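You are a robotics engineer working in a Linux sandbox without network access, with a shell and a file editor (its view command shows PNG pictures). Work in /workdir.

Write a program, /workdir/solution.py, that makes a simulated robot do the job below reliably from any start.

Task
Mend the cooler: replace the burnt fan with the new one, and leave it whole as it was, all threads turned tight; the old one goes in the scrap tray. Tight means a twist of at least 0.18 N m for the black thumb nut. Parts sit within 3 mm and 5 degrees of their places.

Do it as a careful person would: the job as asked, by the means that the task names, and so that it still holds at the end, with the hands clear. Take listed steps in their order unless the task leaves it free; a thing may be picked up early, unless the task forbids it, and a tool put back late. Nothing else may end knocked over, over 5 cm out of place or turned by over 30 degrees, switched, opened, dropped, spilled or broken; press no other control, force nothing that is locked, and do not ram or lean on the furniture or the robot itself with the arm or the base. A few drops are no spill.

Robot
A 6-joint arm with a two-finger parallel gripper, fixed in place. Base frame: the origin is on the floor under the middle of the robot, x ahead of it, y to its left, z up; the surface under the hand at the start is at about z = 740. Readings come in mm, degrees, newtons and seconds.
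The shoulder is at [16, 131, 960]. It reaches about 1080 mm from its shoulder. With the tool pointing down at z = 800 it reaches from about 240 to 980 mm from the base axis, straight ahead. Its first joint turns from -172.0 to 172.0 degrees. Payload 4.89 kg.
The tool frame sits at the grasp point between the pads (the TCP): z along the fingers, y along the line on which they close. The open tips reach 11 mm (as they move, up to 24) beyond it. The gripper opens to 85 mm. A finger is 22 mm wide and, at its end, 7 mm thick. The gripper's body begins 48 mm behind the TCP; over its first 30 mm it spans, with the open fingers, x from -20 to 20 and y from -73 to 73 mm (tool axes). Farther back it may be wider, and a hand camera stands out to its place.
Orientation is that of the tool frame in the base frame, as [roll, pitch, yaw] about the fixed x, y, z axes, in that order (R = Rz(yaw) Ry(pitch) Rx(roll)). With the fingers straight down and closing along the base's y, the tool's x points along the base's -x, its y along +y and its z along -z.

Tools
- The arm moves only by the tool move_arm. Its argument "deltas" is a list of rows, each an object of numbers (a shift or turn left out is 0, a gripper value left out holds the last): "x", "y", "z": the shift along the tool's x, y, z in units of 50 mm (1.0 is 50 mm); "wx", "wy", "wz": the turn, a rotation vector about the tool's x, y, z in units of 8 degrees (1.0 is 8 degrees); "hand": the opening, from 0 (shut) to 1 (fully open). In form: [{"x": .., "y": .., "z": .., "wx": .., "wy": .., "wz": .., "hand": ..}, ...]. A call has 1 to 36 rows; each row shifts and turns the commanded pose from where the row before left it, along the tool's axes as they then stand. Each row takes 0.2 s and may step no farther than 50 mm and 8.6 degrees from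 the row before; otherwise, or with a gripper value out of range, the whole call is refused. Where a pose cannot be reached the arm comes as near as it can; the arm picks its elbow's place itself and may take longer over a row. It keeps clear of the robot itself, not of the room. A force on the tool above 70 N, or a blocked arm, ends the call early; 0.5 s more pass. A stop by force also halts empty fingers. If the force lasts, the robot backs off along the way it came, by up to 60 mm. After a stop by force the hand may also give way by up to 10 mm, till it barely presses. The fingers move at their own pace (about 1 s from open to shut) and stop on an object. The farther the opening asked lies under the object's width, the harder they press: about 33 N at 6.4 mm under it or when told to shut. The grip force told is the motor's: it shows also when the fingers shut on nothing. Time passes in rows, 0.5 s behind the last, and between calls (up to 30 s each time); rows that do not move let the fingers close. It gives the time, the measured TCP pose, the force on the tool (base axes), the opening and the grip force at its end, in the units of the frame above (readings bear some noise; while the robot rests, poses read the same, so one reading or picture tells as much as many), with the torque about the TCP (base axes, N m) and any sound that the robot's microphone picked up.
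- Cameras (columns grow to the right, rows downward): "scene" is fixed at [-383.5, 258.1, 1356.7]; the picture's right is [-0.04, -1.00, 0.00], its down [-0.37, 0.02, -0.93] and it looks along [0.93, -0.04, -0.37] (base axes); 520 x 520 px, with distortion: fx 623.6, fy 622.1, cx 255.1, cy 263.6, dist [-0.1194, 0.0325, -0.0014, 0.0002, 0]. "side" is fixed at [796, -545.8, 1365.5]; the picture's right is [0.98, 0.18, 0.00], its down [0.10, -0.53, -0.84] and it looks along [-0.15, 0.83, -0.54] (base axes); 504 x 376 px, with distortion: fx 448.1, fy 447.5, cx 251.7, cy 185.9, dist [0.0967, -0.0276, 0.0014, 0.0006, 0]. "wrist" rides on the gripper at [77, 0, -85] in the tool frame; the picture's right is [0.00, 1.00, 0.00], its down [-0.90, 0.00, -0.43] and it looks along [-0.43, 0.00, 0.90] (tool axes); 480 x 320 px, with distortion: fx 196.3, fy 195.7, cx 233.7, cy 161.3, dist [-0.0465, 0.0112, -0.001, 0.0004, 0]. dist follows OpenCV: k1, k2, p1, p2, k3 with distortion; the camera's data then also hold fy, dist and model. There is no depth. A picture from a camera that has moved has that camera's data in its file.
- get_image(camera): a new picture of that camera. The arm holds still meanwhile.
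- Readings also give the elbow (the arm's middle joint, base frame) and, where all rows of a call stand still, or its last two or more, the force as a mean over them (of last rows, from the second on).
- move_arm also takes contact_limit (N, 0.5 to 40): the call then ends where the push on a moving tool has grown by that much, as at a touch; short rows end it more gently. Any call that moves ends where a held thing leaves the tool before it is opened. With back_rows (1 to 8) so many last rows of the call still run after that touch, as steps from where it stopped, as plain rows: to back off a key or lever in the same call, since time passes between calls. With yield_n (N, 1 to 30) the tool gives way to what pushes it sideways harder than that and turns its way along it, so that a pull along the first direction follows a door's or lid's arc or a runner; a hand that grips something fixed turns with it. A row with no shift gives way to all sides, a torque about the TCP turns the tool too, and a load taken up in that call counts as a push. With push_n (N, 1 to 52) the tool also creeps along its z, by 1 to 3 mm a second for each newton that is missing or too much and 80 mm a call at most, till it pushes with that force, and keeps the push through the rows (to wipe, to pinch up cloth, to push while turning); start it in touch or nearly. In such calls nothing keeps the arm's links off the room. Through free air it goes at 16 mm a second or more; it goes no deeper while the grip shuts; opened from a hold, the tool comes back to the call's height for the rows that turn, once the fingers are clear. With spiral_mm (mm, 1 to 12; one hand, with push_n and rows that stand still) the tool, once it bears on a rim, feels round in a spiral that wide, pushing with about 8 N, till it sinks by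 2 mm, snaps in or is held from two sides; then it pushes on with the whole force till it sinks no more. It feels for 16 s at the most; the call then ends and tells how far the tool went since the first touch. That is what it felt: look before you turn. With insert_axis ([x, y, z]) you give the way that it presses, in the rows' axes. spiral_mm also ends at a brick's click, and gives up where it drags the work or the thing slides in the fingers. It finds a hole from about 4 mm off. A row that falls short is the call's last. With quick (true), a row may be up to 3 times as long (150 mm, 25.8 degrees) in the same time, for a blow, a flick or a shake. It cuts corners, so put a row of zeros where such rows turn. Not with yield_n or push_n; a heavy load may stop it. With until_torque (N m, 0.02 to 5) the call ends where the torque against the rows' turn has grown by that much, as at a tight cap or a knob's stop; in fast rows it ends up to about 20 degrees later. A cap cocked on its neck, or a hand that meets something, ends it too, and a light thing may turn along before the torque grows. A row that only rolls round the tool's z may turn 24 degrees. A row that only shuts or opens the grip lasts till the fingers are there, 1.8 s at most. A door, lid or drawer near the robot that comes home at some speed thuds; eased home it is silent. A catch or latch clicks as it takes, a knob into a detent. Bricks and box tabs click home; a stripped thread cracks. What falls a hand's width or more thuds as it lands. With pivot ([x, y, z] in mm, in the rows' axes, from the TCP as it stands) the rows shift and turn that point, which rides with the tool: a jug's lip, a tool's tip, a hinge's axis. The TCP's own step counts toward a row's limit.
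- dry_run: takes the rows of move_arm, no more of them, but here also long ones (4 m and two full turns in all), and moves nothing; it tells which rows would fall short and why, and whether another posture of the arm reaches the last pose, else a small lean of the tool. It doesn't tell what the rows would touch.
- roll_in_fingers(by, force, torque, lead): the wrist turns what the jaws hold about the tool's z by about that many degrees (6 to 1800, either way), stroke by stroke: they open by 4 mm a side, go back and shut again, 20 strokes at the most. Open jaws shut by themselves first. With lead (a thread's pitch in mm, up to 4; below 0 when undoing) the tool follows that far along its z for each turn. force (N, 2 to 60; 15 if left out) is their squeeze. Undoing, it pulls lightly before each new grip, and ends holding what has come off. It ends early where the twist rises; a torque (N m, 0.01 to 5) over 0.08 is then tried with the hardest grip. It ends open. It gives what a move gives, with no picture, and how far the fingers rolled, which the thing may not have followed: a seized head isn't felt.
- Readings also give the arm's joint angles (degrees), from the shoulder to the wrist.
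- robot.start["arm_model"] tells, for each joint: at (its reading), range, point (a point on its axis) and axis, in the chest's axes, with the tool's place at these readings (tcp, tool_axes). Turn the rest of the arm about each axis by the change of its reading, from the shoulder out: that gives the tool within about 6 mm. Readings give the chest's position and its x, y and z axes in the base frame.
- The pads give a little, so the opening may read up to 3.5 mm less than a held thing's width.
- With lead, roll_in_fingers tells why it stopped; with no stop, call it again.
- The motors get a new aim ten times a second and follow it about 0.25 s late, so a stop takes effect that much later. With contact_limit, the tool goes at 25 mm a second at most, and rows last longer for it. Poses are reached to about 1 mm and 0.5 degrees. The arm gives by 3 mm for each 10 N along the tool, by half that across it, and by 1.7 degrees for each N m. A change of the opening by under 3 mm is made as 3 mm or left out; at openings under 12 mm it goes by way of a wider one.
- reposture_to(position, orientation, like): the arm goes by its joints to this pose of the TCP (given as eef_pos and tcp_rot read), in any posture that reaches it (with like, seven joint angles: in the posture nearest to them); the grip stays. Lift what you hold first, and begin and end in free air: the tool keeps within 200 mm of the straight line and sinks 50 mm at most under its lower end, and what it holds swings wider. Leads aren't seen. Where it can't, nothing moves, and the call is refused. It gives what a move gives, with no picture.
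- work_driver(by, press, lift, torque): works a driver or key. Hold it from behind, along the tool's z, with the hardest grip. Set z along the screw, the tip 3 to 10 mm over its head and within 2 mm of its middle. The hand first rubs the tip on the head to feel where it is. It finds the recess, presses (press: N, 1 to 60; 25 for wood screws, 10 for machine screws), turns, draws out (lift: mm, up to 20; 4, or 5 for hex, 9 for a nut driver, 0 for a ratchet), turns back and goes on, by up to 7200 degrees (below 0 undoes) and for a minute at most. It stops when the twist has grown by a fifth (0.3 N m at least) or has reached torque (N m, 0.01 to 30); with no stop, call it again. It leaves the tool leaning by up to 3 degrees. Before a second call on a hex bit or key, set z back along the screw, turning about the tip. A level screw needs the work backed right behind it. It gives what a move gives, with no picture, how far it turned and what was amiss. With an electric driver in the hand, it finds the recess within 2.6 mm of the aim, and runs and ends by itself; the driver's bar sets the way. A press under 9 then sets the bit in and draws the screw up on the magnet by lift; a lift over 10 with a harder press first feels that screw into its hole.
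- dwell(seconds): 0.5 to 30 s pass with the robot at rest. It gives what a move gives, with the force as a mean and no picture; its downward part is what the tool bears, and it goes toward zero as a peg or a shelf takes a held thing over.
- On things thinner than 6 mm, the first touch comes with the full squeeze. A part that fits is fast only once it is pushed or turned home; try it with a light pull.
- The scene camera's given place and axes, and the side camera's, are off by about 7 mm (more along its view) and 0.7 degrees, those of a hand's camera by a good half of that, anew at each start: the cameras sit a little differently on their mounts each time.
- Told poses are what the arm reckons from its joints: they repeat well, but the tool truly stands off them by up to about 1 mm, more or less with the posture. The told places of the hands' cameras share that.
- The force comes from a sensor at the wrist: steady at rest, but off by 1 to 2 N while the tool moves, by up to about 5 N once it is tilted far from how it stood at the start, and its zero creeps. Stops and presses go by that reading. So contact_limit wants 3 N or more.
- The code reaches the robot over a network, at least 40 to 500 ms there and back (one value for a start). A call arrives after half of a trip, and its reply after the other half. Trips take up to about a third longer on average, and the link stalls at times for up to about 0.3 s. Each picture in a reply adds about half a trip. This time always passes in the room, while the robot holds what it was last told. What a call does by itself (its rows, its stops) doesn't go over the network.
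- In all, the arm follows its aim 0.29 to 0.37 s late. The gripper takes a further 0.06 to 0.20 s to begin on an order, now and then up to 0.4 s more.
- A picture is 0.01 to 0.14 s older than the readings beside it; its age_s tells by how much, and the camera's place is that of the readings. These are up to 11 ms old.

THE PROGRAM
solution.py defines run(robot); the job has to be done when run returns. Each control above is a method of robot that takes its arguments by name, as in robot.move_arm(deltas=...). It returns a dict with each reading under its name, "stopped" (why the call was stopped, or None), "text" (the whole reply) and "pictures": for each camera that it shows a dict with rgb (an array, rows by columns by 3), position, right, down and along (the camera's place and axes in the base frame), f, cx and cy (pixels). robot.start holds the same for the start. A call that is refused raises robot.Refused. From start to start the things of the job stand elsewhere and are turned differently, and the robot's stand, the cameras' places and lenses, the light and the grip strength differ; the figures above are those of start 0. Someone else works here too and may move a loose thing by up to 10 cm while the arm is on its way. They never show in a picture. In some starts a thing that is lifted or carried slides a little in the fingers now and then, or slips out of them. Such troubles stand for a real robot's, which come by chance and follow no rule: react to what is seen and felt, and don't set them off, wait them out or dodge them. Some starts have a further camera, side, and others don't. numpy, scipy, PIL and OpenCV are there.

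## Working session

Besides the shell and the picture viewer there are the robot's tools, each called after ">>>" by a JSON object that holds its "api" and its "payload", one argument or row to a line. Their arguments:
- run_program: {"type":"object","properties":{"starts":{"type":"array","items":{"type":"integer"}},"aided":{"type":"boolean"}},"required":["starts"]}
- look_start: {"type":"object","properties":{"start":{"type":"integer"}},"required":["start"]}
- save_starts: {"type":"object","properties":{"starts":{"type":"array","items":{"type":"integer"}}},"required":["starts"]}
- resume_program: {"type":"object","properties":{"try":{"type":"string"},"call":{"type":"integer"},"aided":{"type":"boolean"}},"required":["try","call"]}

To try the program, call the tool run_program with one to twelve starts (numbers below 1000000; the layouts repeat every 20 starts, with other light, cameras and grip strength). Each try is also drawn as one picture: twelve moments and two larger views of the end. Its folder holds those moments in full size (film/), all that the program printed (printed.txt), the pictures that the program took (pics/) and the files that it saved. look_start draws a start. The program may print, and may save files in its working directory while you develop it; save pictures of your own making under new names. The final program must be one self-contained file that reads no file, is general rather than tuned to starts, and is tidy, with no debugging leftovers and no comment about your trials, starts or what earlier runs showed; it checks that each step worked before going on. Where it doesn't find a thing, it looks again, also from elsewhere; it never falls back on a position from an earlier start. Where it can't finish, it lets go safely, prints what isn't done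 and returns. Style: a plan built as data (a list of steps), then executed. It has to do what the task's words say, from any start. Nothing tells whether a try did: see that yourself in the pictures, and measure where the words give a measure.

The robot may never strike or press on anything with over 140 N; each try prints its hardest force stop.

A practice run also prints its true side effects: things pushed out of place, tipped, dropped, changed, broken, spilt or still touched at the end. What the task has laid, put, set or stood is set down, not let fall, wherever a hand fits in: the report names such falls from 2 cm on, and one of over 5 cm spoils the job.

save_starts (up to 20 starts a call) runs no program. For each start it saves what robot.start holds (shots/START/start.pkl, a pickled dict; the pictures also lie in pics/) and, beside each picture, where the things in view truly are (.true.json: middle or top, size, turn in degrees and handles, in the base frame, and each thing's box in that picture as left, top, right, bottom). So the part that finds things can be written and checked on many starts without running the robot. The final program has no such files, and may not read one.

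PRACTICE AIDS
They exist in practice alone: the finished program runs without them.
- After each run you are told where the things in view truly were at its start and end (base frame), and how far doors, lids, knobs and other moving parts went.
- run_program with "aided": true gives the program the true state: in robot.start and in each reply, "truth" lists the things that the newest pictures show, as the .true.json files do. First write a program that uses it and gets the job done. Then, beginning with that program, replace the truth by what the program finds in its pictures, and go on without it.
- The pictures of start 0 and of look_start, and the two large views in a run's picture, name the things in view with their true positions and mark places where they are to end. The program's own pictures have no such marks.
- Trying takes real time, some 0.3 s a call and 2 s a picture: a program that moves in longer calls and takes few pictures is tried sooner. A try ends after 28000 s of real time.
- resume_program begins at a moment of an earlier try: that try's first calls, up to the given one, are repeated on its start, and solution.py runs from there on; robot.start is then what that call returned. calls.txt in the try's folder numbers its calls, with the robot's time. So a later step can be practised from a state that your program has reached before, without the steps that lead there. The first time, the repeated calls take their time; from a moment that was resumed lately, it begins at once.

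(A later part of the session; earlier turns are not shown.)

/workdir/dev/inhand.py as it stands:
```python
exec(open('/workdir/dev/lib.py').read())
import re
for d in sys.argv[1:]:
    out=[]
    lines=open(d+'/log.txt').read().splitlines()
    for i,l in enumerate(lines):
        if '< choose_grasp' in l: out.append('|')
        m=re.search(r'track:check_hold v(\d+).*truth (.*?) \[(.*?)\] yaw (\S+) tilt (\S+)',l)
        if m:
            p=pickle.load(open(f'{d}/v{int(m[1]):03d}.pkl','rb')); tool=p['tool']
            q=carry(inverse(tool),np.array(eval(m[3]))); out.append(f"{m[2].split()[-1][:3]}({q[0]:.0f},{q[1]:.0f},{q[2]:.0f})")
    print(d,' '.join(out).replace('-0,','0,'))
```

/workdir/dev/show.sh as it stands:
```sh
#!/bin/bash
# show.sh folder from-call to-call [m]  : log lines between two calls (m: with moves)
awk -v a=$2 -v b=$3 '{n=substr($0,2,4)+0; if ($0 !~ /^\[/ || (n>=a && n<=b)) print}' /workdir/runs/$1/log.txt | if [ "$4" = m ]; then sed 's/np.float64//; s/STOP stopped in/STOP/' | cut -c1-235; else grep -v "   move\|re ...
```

View /workdir/v/a.png

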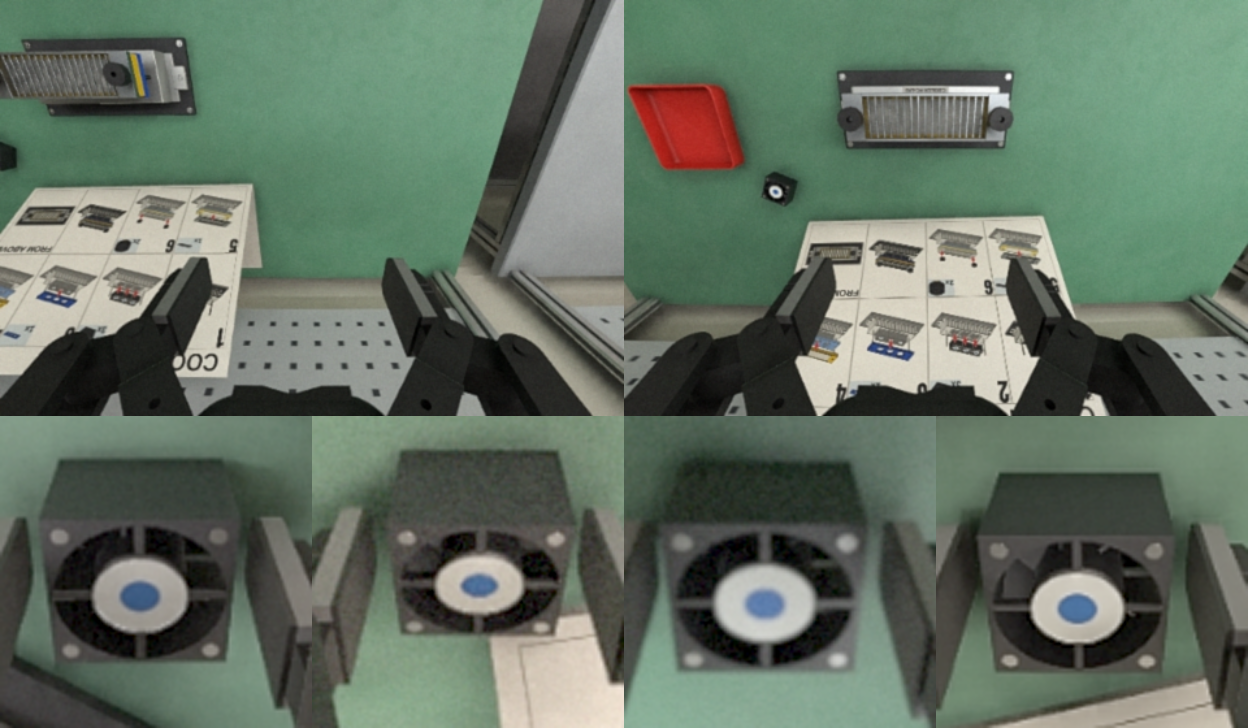

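```bash
cd /workdir; for n in $(grep "SAYS.*slipped" runs/013_start19/log.txt | cut -c2-5); do dev/show.sh 013_start19 $((n-1)) $((n)) m | grep "move" | cut -c1-330; dev/show.sh 013_start19 $((n)) $((n+22)) | grep "FIT\|SAYS\|grasp" | sed 's/track://; s/truth//' | cut -c1-200 | head -7; echo; done; python3 dev/inhand.py runs/013_start{10,6,0,14,1,3,19} | cut -c1-600; grep -c "> offer" runs/013_start*/log.txt
```

```text
[ 147  284.8]    move 1 {'z': 0.1} {} -> [660.9, -369.6, 813.0] [179.8, 0.1, -89.9] F[0.1, -0.1, 0.8] T[0.01, 0.01, -0.01] w25.3 j-132.6  
[ 148  287.1]    move 7 {'z': 32.0} {'contact_limit': 5.0} -> [661.5, -369.6, 786.4] [179.8, 0.1, -89.9] F[-0.1, 0.1, 0.2] T[-0.01, -0.02, -0.02] w16.1 j-132.6 STOP row 7: the force on the tool changed by as much as was asked; the comm
[ 148  287.1] SAYS take off the right nut: the right nut slipped from the fingers
[ 152  291.2]   FIT f013 search:right nut v10 sup 0.23 fill 0.95 seen 1.00 (376.7,-262.7,749.2 h-109.9 t0.0)  |  black thumb nut [659.0, -367.0, 752.0] yaw 90.0 tilt 90 err [-282.3  104.3   -2.8]
[ 155  306.6]   FIT f014 search:right nut v11 sup 0.30 fill 0.91 seen 1.00 (161.0,-206.3,753.0 h-12.8 t90.0)  |  black thumb nut [659.0, -367.0, 752.0] yaw 90.0 tilt 90 err [-498.   160.7    1. ]
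[ 158  317.3]   FIT f015 search:right nut v12 sup 0.36 fill 0.87 seen 1.00 (149.3,-218.7,753.6 h68.2 t90.0)  |  black thumb nut [659.0, -367.0, 752.0] yaw 90.0 tilt 90 err [-509.7  148.3    1.6]
[ 161  331.9]   FIT f016 search:right nut v13 sup 0.81 fill 0.74 seen 1.00 (659.4,-366.6,753.2 h-179.2 t90.0)  |  black thumb nut [659.0, -367.0, 752.0] yaw 90.0 tilt 90 err [0.4 0.4 1.2]
[ 164  342.8]   FIT f017 search:right nut v14 sup 0.69 fill 0.58 seen 1.00 (659.7,-366.0,753.0 h-179.1 t90.0)  |  black thumb nut [659.0, -367.0, 752.0] yaw 90.0 tilt 90 err [0.7 1.  1. ]
[ 164  342.8]  < choose_grasp Grasp(780.9,-198.9,858.8 h-89.9 t180.0)(0.0,-0.0,17.8 h-0.0 t180.0) cpu 0.0 

[ 311  571.9]    move 13 {'x': -1.3, 'y': 219.5, 'z': -111.1, 'wy': 0.4} {} -> [686.7, -199.8, 885.1] [-179.9, -0.3, 90.6] F[-0.7, 0.3, -0.4] T[-0.06, -0.08, 0.01] w38.0 j59.9 STOP row 10: the held thing left the tool; the commanded po
[ 311  571.9] SAYS put back the filter cassette: the cassette slipped from the fingers
[ 315  576.4]   FIT f044 search:cassette v43 sup 0.96 fill 1.00 seen 1.00 (640.9,-198.8,746.1 h-89.6 t0.0)  |  yellow filter cassette [641.0, -200.0, 746.0] yaw -90.0 tilt 0 err [-0.1  1.2  0.1]
[ 318  584.8]   FIT f045 search:cassette v44 sup 0.91 fill 1.00 seen 1.00 (641.2,-198.8,746.6 h-89.4 t0.0)  |  yellow filter cassette [641.0, -200.0, 746.0] yaw -90.0 tilt 0 err [0.2 1.2 0.6]
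[ 318  584.8]  < choose_grasp Grasp(641.2,-198.8,763.4 h90.6 t180.0)(0.0,-0.0,16.9 h-0.0 t180.0) cpu 0.0 
[ 321  596.6]   FIT f046 confirm v45 sup 0.97 fill 1.00 seen 1.00 (641.2,-199.0,746.5 h-89.5 t0.0)  |  yellow filter cassette [641.0, -200.0, 746.0] yaw -90.0 tilt 0 err [0.2 1.  0.5]
[ 324  601.2]   FIT f047 confirm v46 sup 0.91 fill 1.00 seen 1.00 (641.4,-198.9,746.5 h-89.5 t0.0)  |  yellow filter cassette [641.0, -200.0, 746.0] yaw -90.0 tilt 0 err [0.4 1.1 0.5]
[ 329  607.1]   FIT f048 check_hold v47 sup 0.96 fill 1.00 seen 1.00 (641.4,-198.8,766.4 h90.5 t0.1)  |  yellow filter cassette [641.0, -199.0, 766.0] yaw -90.0 tilt 0 err [0.4 0.2 0.4]

[ 358  646.3]    move 16 {'x': -8.6, 'y': 309.1, 'z': -112.4, 'wy': 0.4, 'wz': 0.1} {} -> [471.7, -198.6, 864.8] [180.0, 0.3, 90.2] F[0.1, -0.1, 0.3] T[0.01, 0.0, -0.02] w42.1 j47.1 STOP row 4: the held thing left the tool; the command
[ 358  646.3] SAYS put back the grille: the grille slipped from the fingers
[ 362  650.6]   FIT f055 search:grille v54 sup 0.95 fill 1.00 seen 1.00 (471.2,-198.4,745.1 h90.1 t0.0)  |  fan grille [471.0, -199.0, 744.0] yaw -90.0 tilt 0 err [0.2 0.6 1.1]
[ 365  658.9]   FIT f056 search:grille v55 sup 0.93 fill 1.00 seen 1.00 (471.4,-198.4,745.2 h90.2 t0.0)  |  fan grille [471.0, -199.0, 744.0] yaw -90.0 tilt 0 err [0.4 0.6 1.2]
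[ 365  658.9]  < choose_grasp Grasp(471.4,-198.4,762.8 h90.2 t180.0)(0.0,-0.0,17.8 h-0.0 t180.0) cpu 0.0 
[ 368  670.9]   FIT f057 confirm v56 sup 0.92 fill 1.00 seen 1.00 (471.4,-198.6,745.0 h90.1 t0.0)  |  fan grille [471.0, -199.0, 744.0] yaw -90.0 tilt 0 err [0.4 0.4 1. ]
[ 371  675.4]   FIT f058 confirm v57 sup 0.74 fill 1.00 seen 1.00 (471.3,-198.4,745.0 h90.2 t0.0)  |  fan grille [471.0, -199.0, 744.0] yaw -90.0 tilt 0 err [0.3 0.6 1. ]
[ 376  681.3]   FIT f059 check_hold v58 sup 0.81 fill 1.00 seen 1.00 (471.3,-197.9,764.0 h90.2 t0.8)  |  fan grille [471.0, -198.0, 765.0] yaw -90.0 tilt 0 err [ 0.3  0.1 -1. ]

runs/013_start10 nut(0,0,18) nut(1,0,18) | gri(0,0,17) | cas(0,0,17) | fra(0,0,17) | fan(0,0,15) | fan(0,0,15) fan(0,0,16) | fra(1,0,17) fra(0,0,18) fra(1,0,18) | cas(0,0,17) cas(1,0,17) cas(0,0,17) | gri(-1,0,18) gri(0,0,18) gri(0,0,18) | nut(1,0,18) nut(0,0,18) | nut(1,-1,18) nut(0,0,18)
runs/013_start6 nut(0,0,18) nut(0,0,17) | gri(1,0,18) | cas(1,0,17) | fra(1,0,16) | fan(0,-1,14) | fan(-1,0,17) fan(0,-1,17) | fan(0,-1,15) fan(1,0,16) | fra(1,-1,17) fra(0,0,17) fra(1,0,17) | cas(2,-1,16) cas(2,0,16) cas(1,0,16) | gri(1,0,17) gri(1,-1,17) gri(1,-1,17) | nut(0,0,17) nut(1,0,17) | nut(1,0,17) nut(2,0,18)
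runs/013_start0 nut(0,0,18) nut(0,0,19) | gri(0,0,18) | cas(-1,0,18) | fra(0,0,17) | fan(0,0,16) | fan(0,0,16) fan(0,0,19) fan(-1,0,19) fan(0,0,19) fan(0,0,18) | fra(1,0,17) fra(0,0,17) fra(0,-1,17) | cas(1,-1,17) cas(1,0,17) cas(1,0,18) | gri(0,0,18) gri(0,0,18) gri(0,0,18) | nut(0,-1,17) nut(0,0,17) | nut(0,-1,18) nut(0,0,19)
runs/013_start14 nut(1,1,19) nut(-1,0,19) | gri(-1,0,18) | cas(-1,0,17) | fra(-1,0,18) | fan(0,0,16) | fan(0,0,15) fan(0,0,16) | fra(0,0,18) fra(0,0,18) fra(0,0,17) | cas(1,0,17) cas(1,0,17) cas(1,0,17) | gri(1,0,18) gri(1,0,18) gri(0,0,17) | nut(1,0,18) nut(0,0,18) | nut(0,0,20) nut(0,0,20)
runs/013_start1 nut(1,-1,18) nut(0,-1,18) | gri(0,0,17) | cas(1,0,16) | fra(0,-1,18) | fan(0,-1,16) | fan(0,0,16) fan(1,-1,16) | fra(0,-1,17) fra(0,-1,17) fra(0,-1,17) | cas(1,0,17) cas(0,0,17) cas(0,0,17) | gri(-1,0,17) gri(-1,1,17) gri(-1,0,17) | nut(-1,0,17) nut(0,-1,18) | nut(0,1,18) nut(1,-1,18)
runs/013_start3 nut(0,1,18) nut(0,0,19) | gri(0,0,18) | cas(0,0,17) | fra(0,0,18) | fan(1,0,15) | fan(1,0,15) fan(1,0,15) | fra(1,0,17) fra(1,0,17) fra(1,0,17) | cas(1,0,18) cas(0,0,17) cas(0,0,17) | gri(0,0,18) gri(1,0,18) gri(0,0,18) | nut(1,0,18) nut(0,0,18) | nut(0,0,18) nut(0,0,18)
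runs/013_start19 nut(1,1,19) nut(0,1,19) | gri(0,1,18) | cas(0,1,18) | fra(0,1,18) | fan(-1,1,16) | fan(-1,1,15) fan(0,0,16) | fra(-1,-1,18) fra(-1,-1,18) fra(-1,-1,17) | cas(0,0,17) | cas(0,0,17) cas(-1,-1,18) cas(-1,-1,17) | gri(0,-1,18) | gri(0,0,19) gri(-1,0,20) gri(-1,0,20) | nut(0,-1,19) nut(1,1,18) | nut(1,-1,24) nut(-2,-1,24) | nut(0,-2,19) nut(1,2,19)
runs/013_start0/log.txt:9
runs/013_start1/log.txt:6
runs/013_start10/log.txt:6
runs/013_start14/log.txt:6
runs/013_start19/log.txt:8
runs/013_start2/log.txt:0
runs/013_start3/log.txt:6
runs/013_start6/log.txt:6
```

```bash
cd /workdir; ls; wc -l src/*.py; cat build.sh; cat src/a_geo.py src/b_models.py
```

```text
build.sh
dev
pics
runs
shots
solution.py
src
start0
v
  155 src/a_geo.py
  253 src/b_models.py
  316 src/c_vision.py
  110 src/d_arm.py
  131 src/e_scene.py
  276 src/f_hand.py
  383 src/g_job.py
 1624 total
#!/bin/bash
# usage: build.sh [dev [extra files]]
cd /workdir
cat src/[a-z]_*.py > solution.py
if [ "$1" = dev ]; then shift; cat dev/wrap.py "$@" >> solution.py; fi
python3 -c "import ast;ast.parse(open('/workdir/solution.py').read())" && wc -l solution.py
"""Mend the cooler: strip it, swap the burnt fan for the new one and build it up again.

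Every thing is found by fitting its model to pictures of the hand camera, which is first
calibrated on the cooler itself. Lengths are in mm, angles in degrees, poses are 4x4 matrices.
"""
import contextlib
import copy
import itertools
from collections import namedtuple
from dataclasses import dataclass

import cv2
import numpy as np
from scipy.spatial.transform import Rotation

cv2.setNumThreads(1)

UP = np.array([0.0, 0.0, 1.0])
BENCH_Z = 740.0         # nominal height of the bench; the true one is felt for


class Setback(Exception):
    """A step went wrong in a way that another attempt may put right."""


class GiveUp(Exception):
    """The job can't be finished."""


# ---------------------------------------------------------------------------- geometry

def frame(position=(0, 0, 0), turn=(0, 0, 0)):
    """Pose from a position and a rotation vector; both may be stacked."""
    position, turn = np.broadcast_arrays(np.asarray(position, float), np.asarray(turn, float))
    pose = np.zeros(position.shape[:-1] + (4, 4))
    pose[..., :3, :3] = Rotation.from_rotvec(turn.copy(), degrees=True).as_matrix()
    pose[..., :3, 3] = position
    pose[..., 3, 3] = 1
    return pose


def nudged(pose, steps):
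    """The pose moved by six numbers in base axes: a shift, and a turn about its own origin."""
    steps = np.asarray(steps, float)
    result = frame(turn=steps.reshape(-1, 6)[:, 3:]).reshape(steps.shape[:-1] + (4, 4)) @ pose
    result[..., :3, 3] = pose[..., :3, 3] + steps[..., :3]
    return result


def freedom(shifts, turns, axes=np.eye(3)):
    """The steps, one to a row, by which a pose is uncertain along and about the given axes."""
    rows = np.diag(np.r_[shifts, turns]) @ np.kron(np.eye(2), axes[:3, :3].T)
    return rows[rows.any(1)]


def flat(shift, turn):
    """The freedom of a thing that lies on something level."""
    return freedom((shift, shift, 0), (0, 0, turn))


def inverse(pose):
    return np.linalg.inv(pose)


def carry(pose, points):
    return points @ pose[:3, :3].T + pose[:3, 3]


def shifted(pose, shift):
    return frame(shift) @ pose


def at_level(pose, z):
    return shifted(pose, (z - pose[2, 3]) * UP)


def turned(pose, turn):
    return nudged(pose, np.r_[0, 0, 0, turn])


def turn_between(a, b):
    """Rotation vector, in base axes, that takes orientation a to orientation b."""
    return Rotation.from_matrix(b[:3, :3] @ a[:3, :3].T).as_rotvec(degrees=True)


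def rotation_onto(a, b):
    """Rotation vector that takes direction a onto direction b."""
    return unit(np.cross(a, b)) * np.degrees(np.arccos(np.clip(a @ b, -1, 1)))


def angle_between(a, b):
    return float(np.linalg.norm(turn_between(a, b)))


def distance(a, b):
    return float(np.linalg.norm(a[:3, 3] - b[:3, 3]))


def heading(pose):
    return float(np.degrees(np.arctan2(pose[1, 0], pose[0, 0])))


def tilt(pose):
    return float(np.degrees(np.arccos(np.clip(pose[2, 2], -1, 1))))


def unit(vectors):
    return vectors / np.maximum(np.linalg.norm(vectors, axis=-1, keepdims=True), 1e-9)


def pointing_down(position, yaw):
    """Tool pose with the fingers straight down and the camera side toward yaw."""
    return frame(position, yaw * UP) @ frame(turn=(180, 0, 0))


def ramp(values, low, high):
    return np.clip((values - low) / (high - low), 0, 1)


class Box(namedtuple("Box", "pose half")):
    @classmethod
    def between(cls, low, high):
        low, high = np.asarray(low, float), np.asarray(high, float)
        return cls(frame((low + high) / 2), np.abs(high - low) / 2)

    def at(self, pose):
        return Box(pose @ self.pose, self.half)

    def local(self, points):
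        return (points - self.pose[:3, 3]) @ self.pose[:3, :3]

    def corners(self):
        return carry(self.pose, np.array(list(itertools.product((-1, 1), repeat=3))) * self.half)

    def skin(self, spacing):
        """Points all over the surface."""
        ticks = [np.linspace(-h, h, int(np.ceil(2 * h / spacing)) + 1) for h in self.half]
        grid = np.stack(np.meshgrid(*ticks), -1).reshape(-1, 3)
        return carry(self.pose, grid[(np.abs(grid) >= self.half - 1e-6).any(1)])

    def gap(self, points):
        """Signed distance of the points from the surface."""
        beyond = np.abs(self.local(points)) - self.half
        return np.linalg.norm(np.maximum(beyond, 0), axis=-1) + np.minimum(beyond.max(-1), 0)

    def hides(self, points, eye):
        start = self.local(points)
        ray = self.local(eye) - start
        ray[np.abs(ray) < 1e-9] = 1e-9
        half = self.half - 0.3
        first, second = (-half - start) / ray, (half - start) / ray
        enter, leave = np.minimum(first, second).max(1), np.maximum(first, second).min(1)
        return (enter < leave) & (leave > 0) & (enter < 1)


# ---------------------------------------------------------------------------- models

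COLOURS = ("mat", "dark", "metal", "grey", "white", "blue", "yellow", "red", "brown")
MAT = COLOURS.index("mat")

STUD_X, STUD_TOP = 82.0, 113.3      # cooler frame: x along it, z up from the bench
THREAD_TOP, THREAD_PITCH = 111.0, 1.0
SEAT_XS, SEAT_Z, SEAT_RIM = (-44.0, 0.0, 44.0), 46.0, 4.0
TRAY_FLOOR = 4.0


def rectangle(half_x, half_y, x=0.0, y=0.0):
    return np.array([(-1, -1), (1, -1), (1, 1), (-1, 1)]) * (half_x, half_y) + (x, y)


def circle(radius, x=0.0, y=0.0, sides=16):
    angles = np.arange(sides) * 2 * np.pi / sides
    return np.c_[np.cos(angles), np.sin(angles)] * radius / np.cos(np.pi / sides) + (x, y)


class Shape:
    """A rigid thing: boxes that it fills, and sampled edges and coloured patches that it shows.

    An edge row holds a point, its direction, the normals of its two faces, its length and
    whether it shows when both faces do. A patch row holds a point, its normal, area and colour.
    """

    def __init__(self, spacing):
        self.spacing = spacing
        self.boxes, self.colours, self.corners = [], [], np.zeros((0, 3))
        self.edges, self.patches = np.zeros((0, 14)), np.zeros((0, 8))

    def _ticks(self, length, coarse=1.0):
        count = max(1, int(round(length / (self.spacing * coarse))))
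        return (np.arange(count) + 0.5) / count

    def _edge(self, a, b, normal, other, crease):
        length = np.linalg.norm(b - a)
        ticks = self._ticks(length)
        rows = [np.r_[a + t * (b - a), unit(b - a), normal, other, length / len(ticks), crease] for t in ticks]
        self.edges = np.vstack([self.edges, rows])

    def _face(self, corner, side, other, normal, colour, outline=None):
        ticks = list(itertools.product(self._ticks(np.linalg.norm(side), 1.5), self._ticks(np.linalg.norm(other), 1.5)))
        area = np.linalg.norm(np.cross(side, other)) / len(ticks)
        rows = np.array([np.r_[corner + s * side + t * other, normal, area, COLOURS.index(colour)] for s, t in ticks])
        self.patches = np.vstack([self.patches, rows if outline is None else rows[self._inside(rows, outline)]])

    @staticmethod
    def _inside(rows, outline):
        return np.array([cv2.pointPolygonTest(np.float32(outline), (x, y), False) >= 0 for x, y in rows[:, :2]], bool)

    def prism(self, outline, bottom, top, colour, creases=False, edges=True, taper=1.0):
        low, high = np.r_[outline.min(0), bottom], np.r_[outline.max(0), top]
        self.boxes.append(Box.between(low, high))
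        self.colours.append(colour)
        lower, upper = np.insert(taper * outline, 2, bottom, 1), np.insert(outline, 2, top, 1)
        self.corners = np.vstack([self.corners, lower, upper])
        normals = unit(np.cross(np.roll(lower, -1, 0) - lower, upper - lower))
        for i, normal in enumerate(normals):
            j = (i + 1) % len(outline)
            self._face(lower[i], lower[j] - lower[i], upper[i] - lower[i], normal, colour)
            if edges:
                self._edge(lower[i], lower[j], normal, -UP, creases)
                self._edge(upper[i], upper[j], normal, UP, creases)
                self._edge(lower[i], upper[i], normal, normals[i - 1], False)
        for corner, normal in ((low, -UP), (low + (top - bottom) * UP, UP)):
            self._face(corner, (high - low) * (1, 0, 0), (high - low) * (0, 1, 0), normal, colour, outline)
        return self

    def mark(self, outline, z, colour=None, facing=1, edges=True):
        """A print on the top or bottom face; without a colour it is a hole."""
        corners = np.c_[outline, np.full(len(outline), z)]
        if edges:
            for a, b in zip(corners, np.roll(corners, -1, 0)):
                self._edge(a, b, facing * UP, facing * UP, True)
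        covered = self._inside(self.patches, outline) & (np.abs(self.patches[:, 2] - z) < 0.01)
        if colour:
            self.patches[covered, 7] = COLOURS.index(colour)
        else:
            self.patches = self.patches[~covered]
        return self

    def add(self, other, pose):
        """Takes in another shape that stands at pose."""
        edges, patches = other.edges.copy(), other.patches.copy()
        for rows, vectors in ((edges, (3, 6, 9)), (patches, (3,))):
            rows[:, :3] = carry(pose, rows[:, :3])
            for i in vectors:
                rows[:, i:i + 3] = rows[:, i:i + 3] @ pose[:3, :3].T
        self.edges, self.patches = np.vstack([self.edges, edges]), np.vstack([self.patches, patches])
        self.corners = np.vstack([self.corners, carry(pose, other.corners)])
        self.boxes += [box.at(pose) for box in other.boxes]
        self.colours += other.colours
        return self

    def exposed(self, pose, view):
        """The shape less what it hides of itself in that view."""
        eye, part = carry(inverse(pose), view.camera()[:3, 3]), copy.copy(self)
        part.patches, part.edges = (rows[~np.any([box.hides(rows[:, :3], eye) for box in self.boxes], 0)]
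                                    for rows in (self.patches, self.edges))
        return part

    def half(self):
        return np.abs(self.corners).max(0)

    def foot(self, pose):
        """The height of the lowest point."""
        return carry(pose, self.corners)[:, 2].min()


def plate_shape(width, thickness, colour, windows):
    shape = Shape(7).prism(rectangle(92, width / 2), -thickness / 2, thickness / 2, colour)
    for facing in (1, -1):
        for x in (-STUD_X, STUD_X):
            shape.mark(circle(4, x, sides=12), facing * thickness / 2, facing=facing)
        for window in windows:
            shape.mark(window, facing * thickness / 2, facing=facing)
    return shape


def fan_shape(burnt):
    shape = Shape(3.5).prism(rectangle(20, 20), -14, 14, "brown" if burnt else "dark")
    shape.mark(circle(18.5), 14, "dark", edges=False)
    shape.mark(circle(10.4, sides=24), 14, "brown" if burnt else "white")
    shape.mark(circle(7 if burnt else 4.4), 14, "dark" if burnt else "blue")
    return shape


def nut_shape():
    """A black knob on a brass hub."""
    shape = Shape(3).prism(circle(12.7, sides=28), -3.5, 8.5, "dark", creases=True)
    shape.prism(circle(5.5, sides=12), -8.5, -3.5, "yellow")
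    for facing in (1, -1):
        shape.mark(circle(2.9, sides=8), facing * 8.5, "dark", facing)
    return shape


def base_shape():
    """The fixed part of the cooler: base plate, heat sink, clamps and studs."""
    shape = Shape(9).prism(rectangle(125.5, 55.2), 0, 6, "dark")
    shape.prism(rectangle(94.7, 34), 6, SEAT_Z, "grey")
    for side in (-1, 1):
        shape.prism(rectangle(6, 31, side * 101), 6, 12, "metal", edges=False)
        shape.prism(rectangle(11, 15, side * 112), 6, 18, "metal", edges=False)
        shape.prism(rectangle(2.5, 2.5, side * STUD_X), SEAT_Z, STUD_TOP, "grey", edges=False)
    return shape


def tray_shape():
    rim = np.array([(-54, -60), (54, -60), (60, -54), (60, 54), (54, 60), (-54, 60), (-60, 54), (-60, -54)], float)
    shape = Shape(8).prism(rim, -15, 15, "red", taper=0.94)
    walls = [Box.between((-60, -60, -15), (60, 60, -11))]
    for quarter in range(4):
        walls.append(Box.between((57, -60, -15), (60, 60, 15)).at(frame(turn=90 * quarter * UP)))
    shape.boxes, shape.colours = walls, ["red"] * len(walls)
    return shape


def leaflet_shape():
    """The board leans back from its front edge, which runs along x through the origin."""
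    board = Shape(14).prism(rectangle(210, 153, y=153), -2, 0, "white")
    return Shape(14).add(board, frame(turn=(60, 0, 0)))


# yaws: turns about its z that leave a part as it was; rests: turns about its y on which it can lie;
# spare: how far the finger tips stay above its foot; entry: height of its foot where its place takes it in.
Kind = namedtuple("Kind", "yaws rests spare entry")
PLATE = Kind((0, 180), (0,), 1.8, STUD_TOP)
FAN = Kind((0, 90, 180, 270), (0, 90, 180), 7.0, SEAT_Z + SEAT_RIM)
NUT = Kind(tuple(range(0, 360, 15)), (0, 90), 2.8, STUD_TOP)
FIXTURE = Kind((0,), (0,), 0.0, 0.0)


@dataclass(eq=False)
class Thing:
    name: str
    shape: Shape
    kind: Kind
    home: np.ndarray = None     # its place in the cooler's frame
    aside: tuple = (0, -150)    # where it had best be laid, in the cooler's frame
    pose: np.ndarray = None     # where it lies, if that is known
    hint: np.ndarray = None     # where to begin looking for it
    mounted: bool = False

    def boxes(self):
        return [box.at(self.pose) for box in self.shape.boxes]

    def width(self):
        return 2 * self.shape.half()[1]

    def variants(self, pose):
        """The poses that can't be told from this one."""
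        return [pose @ frame(turn=yaw * UP) for yaw in self.kind.yaws]


def make_things():
    """The cooler's parts from the bottom up, and what stands around it."""
    fan, nut = fan_shape(False), nut_shape()
    parts = [Thing("cooler", base_shape(), FIXTURE, frame())]
    parts += [Thing(f"fan {i + 1}", fan, FAN, frame((x, 0, 60))) for i, x in enumerate(SEAT_XS)]
    parts += [
        Thing("frame", plate_shape(52, 10, "blue", [circle(17.4, x) for x in SEAT_XS]), PLATE,
              frame((0, 0, 79)), (0, -130)),
        Thing("cassette", plate_shape(48, 12, "yellow", [rectangle(67.4, 19.5)]), PLATE, frame((0, 0, 90)), (0, -220)),
        Thing("grille", plate_shape(52, 9, "grey", [rectangle(70, 23)]), PLATE, frame((0, 0, 100.5)), (0, -310)),
        Thing("left nut", nut, NUT, frame((-STUD_X, 0, 113.5)), (-170, -120)),
        Thing("right nut", nut, NUT, frame((STUD_X, 0, 113.5)), (170, -120))]
    for part in parts:
        part.mounted = True
    others = [Thing("new fan", fan, FAN, aside=(170, -210)),
              Thing("tray", tray_shape(), FIXTURE), Thing("leaflet", leaflet_shape(), FIXTURE)]
    return {thing.name: thing for thing in parts + others}


def assembly(things):
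    """One shape of several things in their places, less what they cover of each other."""
    shape = Shape(9)
    for thing in things:
        shape.add(thing.shape, thing.home)

    def open_to_view(points):
        return ~np.any([box.gap(points) < -0.01 for box in shape.boxes], 0)

    shape.patches = shape.patches[open_to_view(shape.patches[:, :3] + 5 * shape.patches[:, 3:6])
                                  & (shape.patches[:, 5] > -0.5)]
    shape.edges = shape.edges[open_to_view(shape.edges[:, :3] + shape.edges[:, 6:9] + shape.edges[:, 9:12])]
    return shape


def tip_reach(opening):
    """How far the finger tips reach beyond the TCP."""
    return float(np.interp(opening, (0, 26, 40, 52, 60, 85), (24, 23.8, 22.4, 20.5, 18.6, 10.8)))


def finger_boxes(opening):
    """Palm, pads and links, in the tool frame."""
    tip, pad = tip_reach(opening), opening / 2
    boxes = [Box.between((-20, -45, -80), (20, 45, -58))]
    for side in (-1, 1):
        boxes += [Box.between((-11, side * pad, tip - 38), (11, side * (pad + 7), tip)),
                  Box.between((-7, side * pad, tip - 38), (7, side * (pad + 13), tip - 11)),
                  Box.between((-19, side * min(pad, 0.45 * pad + 12), -75), (19, side * (pad + 16), tip - 42)),
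                  Box.between((-14, side * (pad + 16), -80), (14, side * (52 + 0.5 * pad), tip - 50))]
    return boxes


def hand_boxes(opening):
    """The fingers with the wrist and the camera behind them."""
    return finger_boxes(opening) + [Box.between((-42, -42, -290), (42, 42, -78)),
                                    Box.between((42, -20, -125), (100, 20, -72))]
```

```bash
cd /workdir; cat src/c_vision.py
```

```text
# ---------------------------------------------------------------------------- pictures

MAT_RGB = np.float32([100, 140, 109])
EDGE_BINS = 8

Fit = namedtuple("Fit", "pose support fill seen")


class Mount:
    """How the hand camera sits on the tool: as told, and the calibrated correction to that."""

    def __init__(self, picture, tool):
        camera = frame(picture["position"])
        camera[:3, :3] = Rotation.from_matrix(np.transpose([picture["right"], picture["down"], picture["along"]])).as_matrix()
        self.told = inverse(tool) @ camera
        self.correction = frame()
        self.slack = 7.0        # how far off the camera may still be


class View:
    """An undistorted, white-balanced picture of the hand camera with its colour and edge maps."""

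    def __init__(self, picture, mount, tool, opening):
        self.mount, self.tool = mount, tool
        self.focal = np.array([picture["f"], picture.get("fy", picture["f"])])
        self.centre = np.array([picture["cx"], picture["cy"]])
        self.height, self.width = picture["rgb"].shape[:2]
        lens = np.array([[self.focal[0], 0, self.centre[0]], [0, self.focal[1], self.centre[1]], [0, 0, 1]])
        maps = cv2.initUndistortRectifyMap(lens, np.float64(picture.get("dist", np.zeros(5))), None, lens,
                                           (self.width, self.height), cv2.CV_32FC1)
        image = cv2.remap(np.float32(picture["rgb"]), *maps, cv2.INTER_CUBIC, borderMode=cv2.BORDER_REPLICATE)
        self.image = cv2.GaussianBlur(self._balance(image), (0, 0), 0.7)
        self.clear = ~self.cover([Box(self.tool @ box.pose, box.half + mount.slack) for box in finger_boxes(opening)], 2)
        self.clear[:2] = self.clear[-2:] = self.clear[:, :2] = self.clear[:, -2:] = False
        self.colours = self._classify()
        self.ridges = self._ridges()

    @staticmethod
    def _balance(image):
        pixels = image[::3, ::3].reshape(-1, 3)
        mat = pixels[(pixels[:, 1] > 1.15 * pixels[:, 0]) & (pixels[:, 1] > 1.08 * pixels[:, 2]) & (pixels[:, 1] > 45)]
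        if len(mat) < 300:
            return image
        return image * MAT_RGB / np.median(mat[mat[:, 1] >= np.percentile(mat[:, 1], 30)], 0)

    def _classify(self):
        r, g, b = cv2.split(self.image)
        level = (r + g + b) / 3
        scale, light = level + 18, level / MAT_RGB.mean()
        redness = (r - np.maximum(g, b)) / scale
        grey = 1 - ramp((np.maximum(np.maximum(r, g), b) - np.minimum(np.minimum(r, g), b)) / scale, 0.15, 0.25)
        maps = {"mat": ramp((g - np.maximum(r, b)) / scale, 0.08, 0.16) * ramp(light, 0.2, 0.35),
                "dark": np.maximum(grey * (1 - ramp(light, 0.7, 1.0)), 1 - ramp(light, 0.2, 0.35)),
                "metal": grey * ramp(light, 0.35, 0.55),
                "grey": grey,
                "white": grey * ramp(light, 0.8, 1.1),
                "blue": ramp((b - np.maximum(r, g)) / scale, 0.15, 0.35),
                "yellow": ramp((np.minimum(r, g) - b) / scale, 0.25, 0.45) * (1 - ramp(redness, 0.33, 0.43)),
                "red": ramp(redness, 0.6, 0.9)}
        maps["brown"] = ramp(redness, 0.08, 0.18) * (1 - maps["red"]) * (1 - maps["yellow"])
        return np.float16([maps[name] for name in COLOURS])

    def gradients(self):
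        return [cv2.Sobel(self.image, cv2.CV_32F, *order, scale=1 / 8) for order in ((1, 0), (0, 1))]

    def _ridges(self):
        """For each direction, how much more of an edge runs that way here than round about."""
        gx, gy = self.gradients()
        xx, xy, yy = (gx * gx).sum(2), (gx * gy).sum(2), (gy * gy).sum(2)
        ridges = []
        for angle in np.arange(EDGE_BINS) * np.pi / EDGE_BINS:
            c, s = float(np.cos(angle)), float(np.sin(angle))
            across = np.maximum(s * s * xx - 2 * s * c * xy + c * c * yy, 0)
            strength = np.tanh(np.sqrt(across) / 12) * (across / (xx + yy + 1e-3)) ** 2
            ridges.append((cv2.GaussianBlur(strength, (0, 0), 1) - cv2.blur(strength, (13, 13))) * self.clear)
        return np.float16(ridges)

    def camera(self):
        return self.tool @ self.mount.told @ self.mount.correction

    def pixels(self, local):
        """Picture positions of points given in the camera's frame."""
        return local[..., :2] / np.maximum(local[..., 2:], 5) * self.focal.astype(local.dtype) + self.centre.astype(local.dtype)

    def project(self, points):
        return self.pixels(carry(inverse(self.camera()), points))

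    def cells(self, pixels):
        """Row and column indices; what lies outside the picture falls on its blind border."""
        return (np.clip(pixels[..., 1] + 0.5, 0, self.height - 1).astype(int),
                np.clip(pixels[..., 0] + 0.5, 0, self.width - 1).astype(int))

    def at_height(self, pixels, z):
        """Where the rays through the pixels come down to height z."""
        camera = self.camera()
        rays = np.c_[(pixels - self.centre) / self.focal, np.ones(len(pixels))] @ camera[:3, :3].T
        return camera[:3, 3] + rays * ((z - camera[2, 3]) / np.minimum(rays[:, 2], -0.05))[:, None]

    def cover(self, boxes, margin):
        """The pixels that the boxes cover."""
        mask = np.zeros((self.height, self.width), np.uint8)
        for box in boxes:
            local = carry(inverse(self.camera()), box.skin(max(box.half)))
            outline = self.pixels(local[local[:, 2] > 10])
            if len(outline) > 2:
                cv2.fillConvexPoly(mask, cv2.convexHull(np.int32(np.round(outline))), 1)
        return cv2.dilate(mask, np.ones((2 * margin + 1, 2 * margin + 1), np.uint8)) > 0

    def bench(self):
        """The pixels within the outline of the mat."""
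        mat = cv2.morphologyEx(np.uint8(self.colours[MAT] > 0.5), cv2.MORPH_OPEN, np.ones((5, 5), np.uint8))
        mask = np.zeros_like(mat)
        mat[self.image.mean(2) < 0.55 * MAT_RGB.mean()] = 0
        if mat.any():
            cv2.fillConvexPoly(mask, cv2.convexHull(cv2.findNonZero(mat)), 1)
        return mask > 0


# ---------------------------------------------------------------------------- fitting models to pictures

class Evidence:
    """Rates poses of a shape by its colours and edges, and by the mat around it, in some views.

    A colour says nothing behind a screen, or where one of the known things shows the same colour.
    """
    ALIKE = ({"dark", "metal", "grey", "white"}, {"brown", "dark"})

    def __init__(self, shape, views, known=(), screens=(), bench_only=False):
        self.views, self.spacing = views, shape.spacing
        self.patches = self._thin(shape.patches, 6, 220)
        self.edges = self._thin(shape.edges, 12, 260)
        self.votes = []
        for view in views:
            votes = (2 * view.colours - 1) * (view.clear & ~view.cover(screens, 0))
            off_bench = ~view.bench() if bench_only else False
            for colour in np.unique(self.patches[:, 7]).astype(int):
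                alike = {COLOURS[colour]}.union(*(group for group in self.ALIKE if COLOURS[colour] in group))
                boxes = [box for thing in known for box, shown in zip(thing.boxes(), thing.shape.colours) if shown in alike]
                mute = view.cover(boxes, 2) | off_bench
                votes[colour][mute] = np.minimum(votes[colour][mute], 0)
            self.votes.append(votes)

    @staticmethod
    def _thin(rows, weight_column, count):
        kept = np.float32(rows[np.random.default_rng(0).permutation(len(rows))[:count]])
        kept[:, weight_column] *= len(rows) / len(kept)
        return kept

    def __call__(self, poses):
        return np.concatenate([self._rate(poses[i:i + 300]) for i in range(0, len(poses), 300)])

    def _rate(self, poses):
        patches, edges, total = self.patches, self.edges, np.zeros(len(poses))
        outward = 0.6 * self.spacing * (edges[:, 6:9] + edges[:, 9:12])
        for view, votes in zip(self.views, self.votes):
            local = np.float32(inverse(view.camera()) @ poses)
            axes, origins = local[:, :3, :3].transpose(0, 2, 1), local[:, None, :3, 3]
            eyes = -np.einsum("hij,hj->hi", axes, origins[:, 0])

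            def facing(rows, column):
                normals = rows[:, column:column + 3]
                return eyes @ normals.T - (rows[:, :3] * normals).sum(1)

            points = patches[:, :3] @ axes + origins
            area = patches[:, 6] * np.maximum(facing(patches, 3), 0) / np.linalg.norm(points, axis=2)
            total += (area * votes[(patches[:, 7].astype(int), *view.cells(view.pixels(points)))]).sum(1)

            points = edges[:, :3] @ axes + origins
            pixels = view.pixels(points)
            run = view.pixels(points + edges[:, 3:6] @ axes) - pixels
            direction = np.round(np.arctan2(run[..., 1], run[..., 0]) * EDGE_BINS / np.pi).astype(int) % EDGE_BINS
            faces = facing(edges, 6) > 0, facing(edges, 9) > 0
            ridge = edge_shows(*faces, edges) * view.ridges[(direction, *view.cells(pixels))]
            outside, inside = (votes[MAT][view.cells(view.pixels(points + side * outward @ axes))] for side in (1, -1))
            contrast = (faces[0] ^ faces[1]) * np.maximum(outside, 0) * np.maximum(-inside, 0)
            total += self.spacing * (2.0 * ridge + 1.5 * contrast) @ edges[:, 12]
        return total

    def seeds(self, turns, level, rng):
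        """Poses, so turned and with their origin at that level, that put a patch on a pixel of its colour."""
        view, colours = self.views[-1], self.patches[:, 7].astype(int)
        colour = np.bincount(colours, self.patches[:, 6]).argmax()
        weights = cv2.blur(np.float32(self.votes[-1][colour] > 0.3), (5, 5)).ravel().astype(float) ** 2 + 1e-9
        rows, columns = np.divmod(rng.choice(weights.size, len(turns), p=weights / weights.sum()), view.width)
        patches = np.einsum("hij,hj->hi", turns[:, :3, :3], rng.choice(self.patches[colours == colour, :3], len(turns)))
        return frame(view.at_height(np.c_[columns, rows], level + patches[:, 2]) - patches) @ turns


def edge_shows(first_face, second_face, edges):
    return (first_face ^ second_face) | (first_face & second_face & (edges[:, 13] > 0))


def evolve(evidence, seeds, spread, rng, families=6, rounds=8):
    """Improves the best distinct seeds by random steps of shrinking spread; best first."""
    parents = []
    for seed in seeds[np.argsort(-evidence(seeds))[:200]]:
        if len(parents) < families and all(distance(seed, other) > 2 * np.abs(spread[:, :3]).max()
                                           or angle_between(seed, other) > 25 for other in parents):
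            parents.append(seed)
    parents = np.array(parents)
    for scale in np.geomspace(1, 0.12, rounds):
        steps = rng.normal(size=(len(parents), 90, len(spread))) * rng.uniform(0.3, 1, (len(parents), 90, 1))
        steps[:, 0] = 0
        children = nudged(parents[:, None], scale * steps @ spread)
        scores = evidence(children.reshape(-1, 4, 4)).reshape(len(parents), -1)
        parents = children[np.arange(len(parents)), scores.argmax(1)]
    return parents[np.argsort(-scores.max(1))]


Match = namedtuple("Match", "view points normals targets found")


def match_edges(view, gradients, shape, pose, reach, screens=()):
    """For each visible edge sample, the nearest clear edge of the picture within reach pixels."""
    eye = view.camera()[:3, 3]
    edges = shape.exposed(pose, view).edges
    sight = carry(inverse(pose), eye) - edges[:, :3]
    edges = edges[edge_shows((sight * edges[:, 6:9]).sum(1) > 0, (sight * edges[:, 9:12]).sum(1) > 0, edges)]
    points = carry(pose, edges[:, :3])
    pixels = view.project(points)
    run = view.project(points + edges[:, 3:6] @ pose[:3, :3].T) - pixels
    lengths = np.linalg.norm(run, axis=1)
    visible = view.clear[view.cells(pixels)] & (lengths > 0.35 * np.median(lengths))
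    for box in screens:
        visible &= ~box.hides(points, eye)
    if not visible.any():
        return Match(view, np.zeros((0, 3)), np.zeros((0, 2)), np.zeros(0), np.zeros(0, bool))
    pixels, normals = pixels[visible], unit(run[visible, ::-1] * (1, -1))
    offsets = np.arange(-reach - 0.5, reach + 0.51, 0.5)
    probes = np.float32(pixels[:, None] + offsets[:, None] * normals[:, None])
    gx, gy = (cv2.remap(image, probes, None, cv2.INTER_CUBIC) for image in gradients)
    across = np.linalg.norm(gx * normals[:, None, :1] + gy * normals[:, None, 1:], axis=2)
    along = np.linalg.norm(gx * normals[:, None, 1:] - gy * normals[:, None, :1], axis=2)
    before, here, after = across[:, :-2], across[:, 1:-1], across[:, 2:]
    peaks = (here >= before) & (here > after) & (here > 2.5) & (here > 1.5 * along[:, 1:-1])
    merit = peaks * np.sqrt(np.minimum(here, 40)) * np.exp(-0.5 * (offsets[1:-1] / (0.7 * reach)) ** 2)
    best = np.arange(len(pixels)), merit.argmax(1)
    fine = 0.25 * (before[best] - after[best]) / np.minimum(before[best] - 2 * here[best] + after[best], -1e-6)
    targets = (pixels * normals).sum(1) + offsets[1:-1][best[1]] + np.clip(fine, -0.25, 0.25)
    return Match(view, edges[visible, :3], normals, targets, merit[best] > 0)


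def misfits(matches, pose):
    """Pixel distances of the matched edges from the model's."""
    return np.concatenate([np.where(match.found, (match.view.project(carry(pose, match.points)) * match.normals).sum(1)
                                    - match.targets, 99) for match in matches])


def solve(errors, values, tolerance):
    """Robust least squares for values that are expected to be about 1 in size."""
    now, identity = errors(values), np.eye(len(values))
    slopes = np.transpose([(errors(values + step) - now) / 0.01 for step in 0.01 * identity])
    for _ in range(6):
        weights = (np.abs(now) < 50) / (1 + (now / tolerance) ** 2) ** 2
        values = values - np.linalg.solve(slopes.T @ (slopes * weights[:, None]) + identity,
                                          slopes.T @ (weights * now) + values)
        now = errors(values)
    return values


def refine(shape, guess, views, spread, screens=(), reaches=(3, 2, 1.5)):
    """Snaps the model's edges to those of the pictures, and tells how well it then fits."""
    gradients = [view.gradients() for view in views]
    pose, values = guess, np.zeros(len(spread))
    for reach in reaches:
        matches = [match_edges(view, slopes, shape, pose, reach, screens) for view, slopes in zip(views, gradients)]
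        values = solve(lambda steps: misfits(matches, nudged(guess, steps @ spread)), values, reach / 2)
        pose = nudged(guess, values @ spread)
    errors = np.abs(misfits(matches, pose))
    support = float(np.mean(errors < 0.8)) if len(errors) > 10 else 0.0
    return Fit(pose, support, *colour_fill(shape, pose, views, screens))


def track(shape, guess, views, spread, rng, screens=()):
    """Fits a shape that lies within about spread of the guess."""
    evidence = Evidence(shape.exposed(guess, views[-1]), views, screens=screens)
    seeds = nudged(guess, np.vstack([np.zeros(len(spread)), rng.normal(size=(500, len(spread)))]) @ spread)
    return refine(shape, evolve(evidence, seeds, spread / 2, rng, families=3)[0], views, spread, screens)


def colour_fill(shape, pose, views, screens=()):
    """The share of the visible surface that has its colour, and the best share in view."""
    right = total = seen = 0.0
    for view in views:
        eye, patches = view.camera()[:3, 3], shape.exposed(pose, view).patches
        points, normals = carry(pose, patches[:, :3]), patches[:, 3:6] @ pose[:3, :3].T
        area = patches[:, 6] * np.maximum((unit(eye - points) * normals).sum(1), 0)
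        cells = view.cells(view.project(points))
        visible = view.clear[cells]
        for box in screens:
            visible &= ~box.hides(points, eye)
        right += (area * visible * view.colours[(patches[:, 7].astype(int), *cells)]).sum()
        total += (area * visible).sum()
        seen = max(seen, (area * visible).sum() / area.sum())
    return float(right / max(total, 1e-6)), float(seen)


def calibrate(shape, guess, views, rng):
    """Fits the camera's mount and the shape's place on the bench to views from all round."""
    mount, gradients = views[0].mount, [view.gradients() for view in views]
    poses = [track(shape, guess, [view], freedom((6, 6, 5), (0.3, 0.3, 1)), rng).pose for view in views]

    def errors(steps):
        mount.correction = frame(3 * steps[:3], 0.25 * steps[3:6])
        return misfits(matches, nudged(guess, steps[6:] @ flat(20, 5)))

    values = np.zeros(9)
    for tolerances in ((40, 4, 1.5), (1,), (0.6,)):
        matches = [match_edges(view, slopes, shape, pose, 2) for view, slopes, pose in zip(views, gradients, poses)]
        for tolerance in tolerances:
            values = solve(errors, values, tolerance)
        poses = [nudged(guess, values[6:] @ flat(20, 5))] * len(views)
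    mount.slack = 0.5
    return refine(shape, poses[0], views, flat(2, 1), reaches=(1.5,))
```

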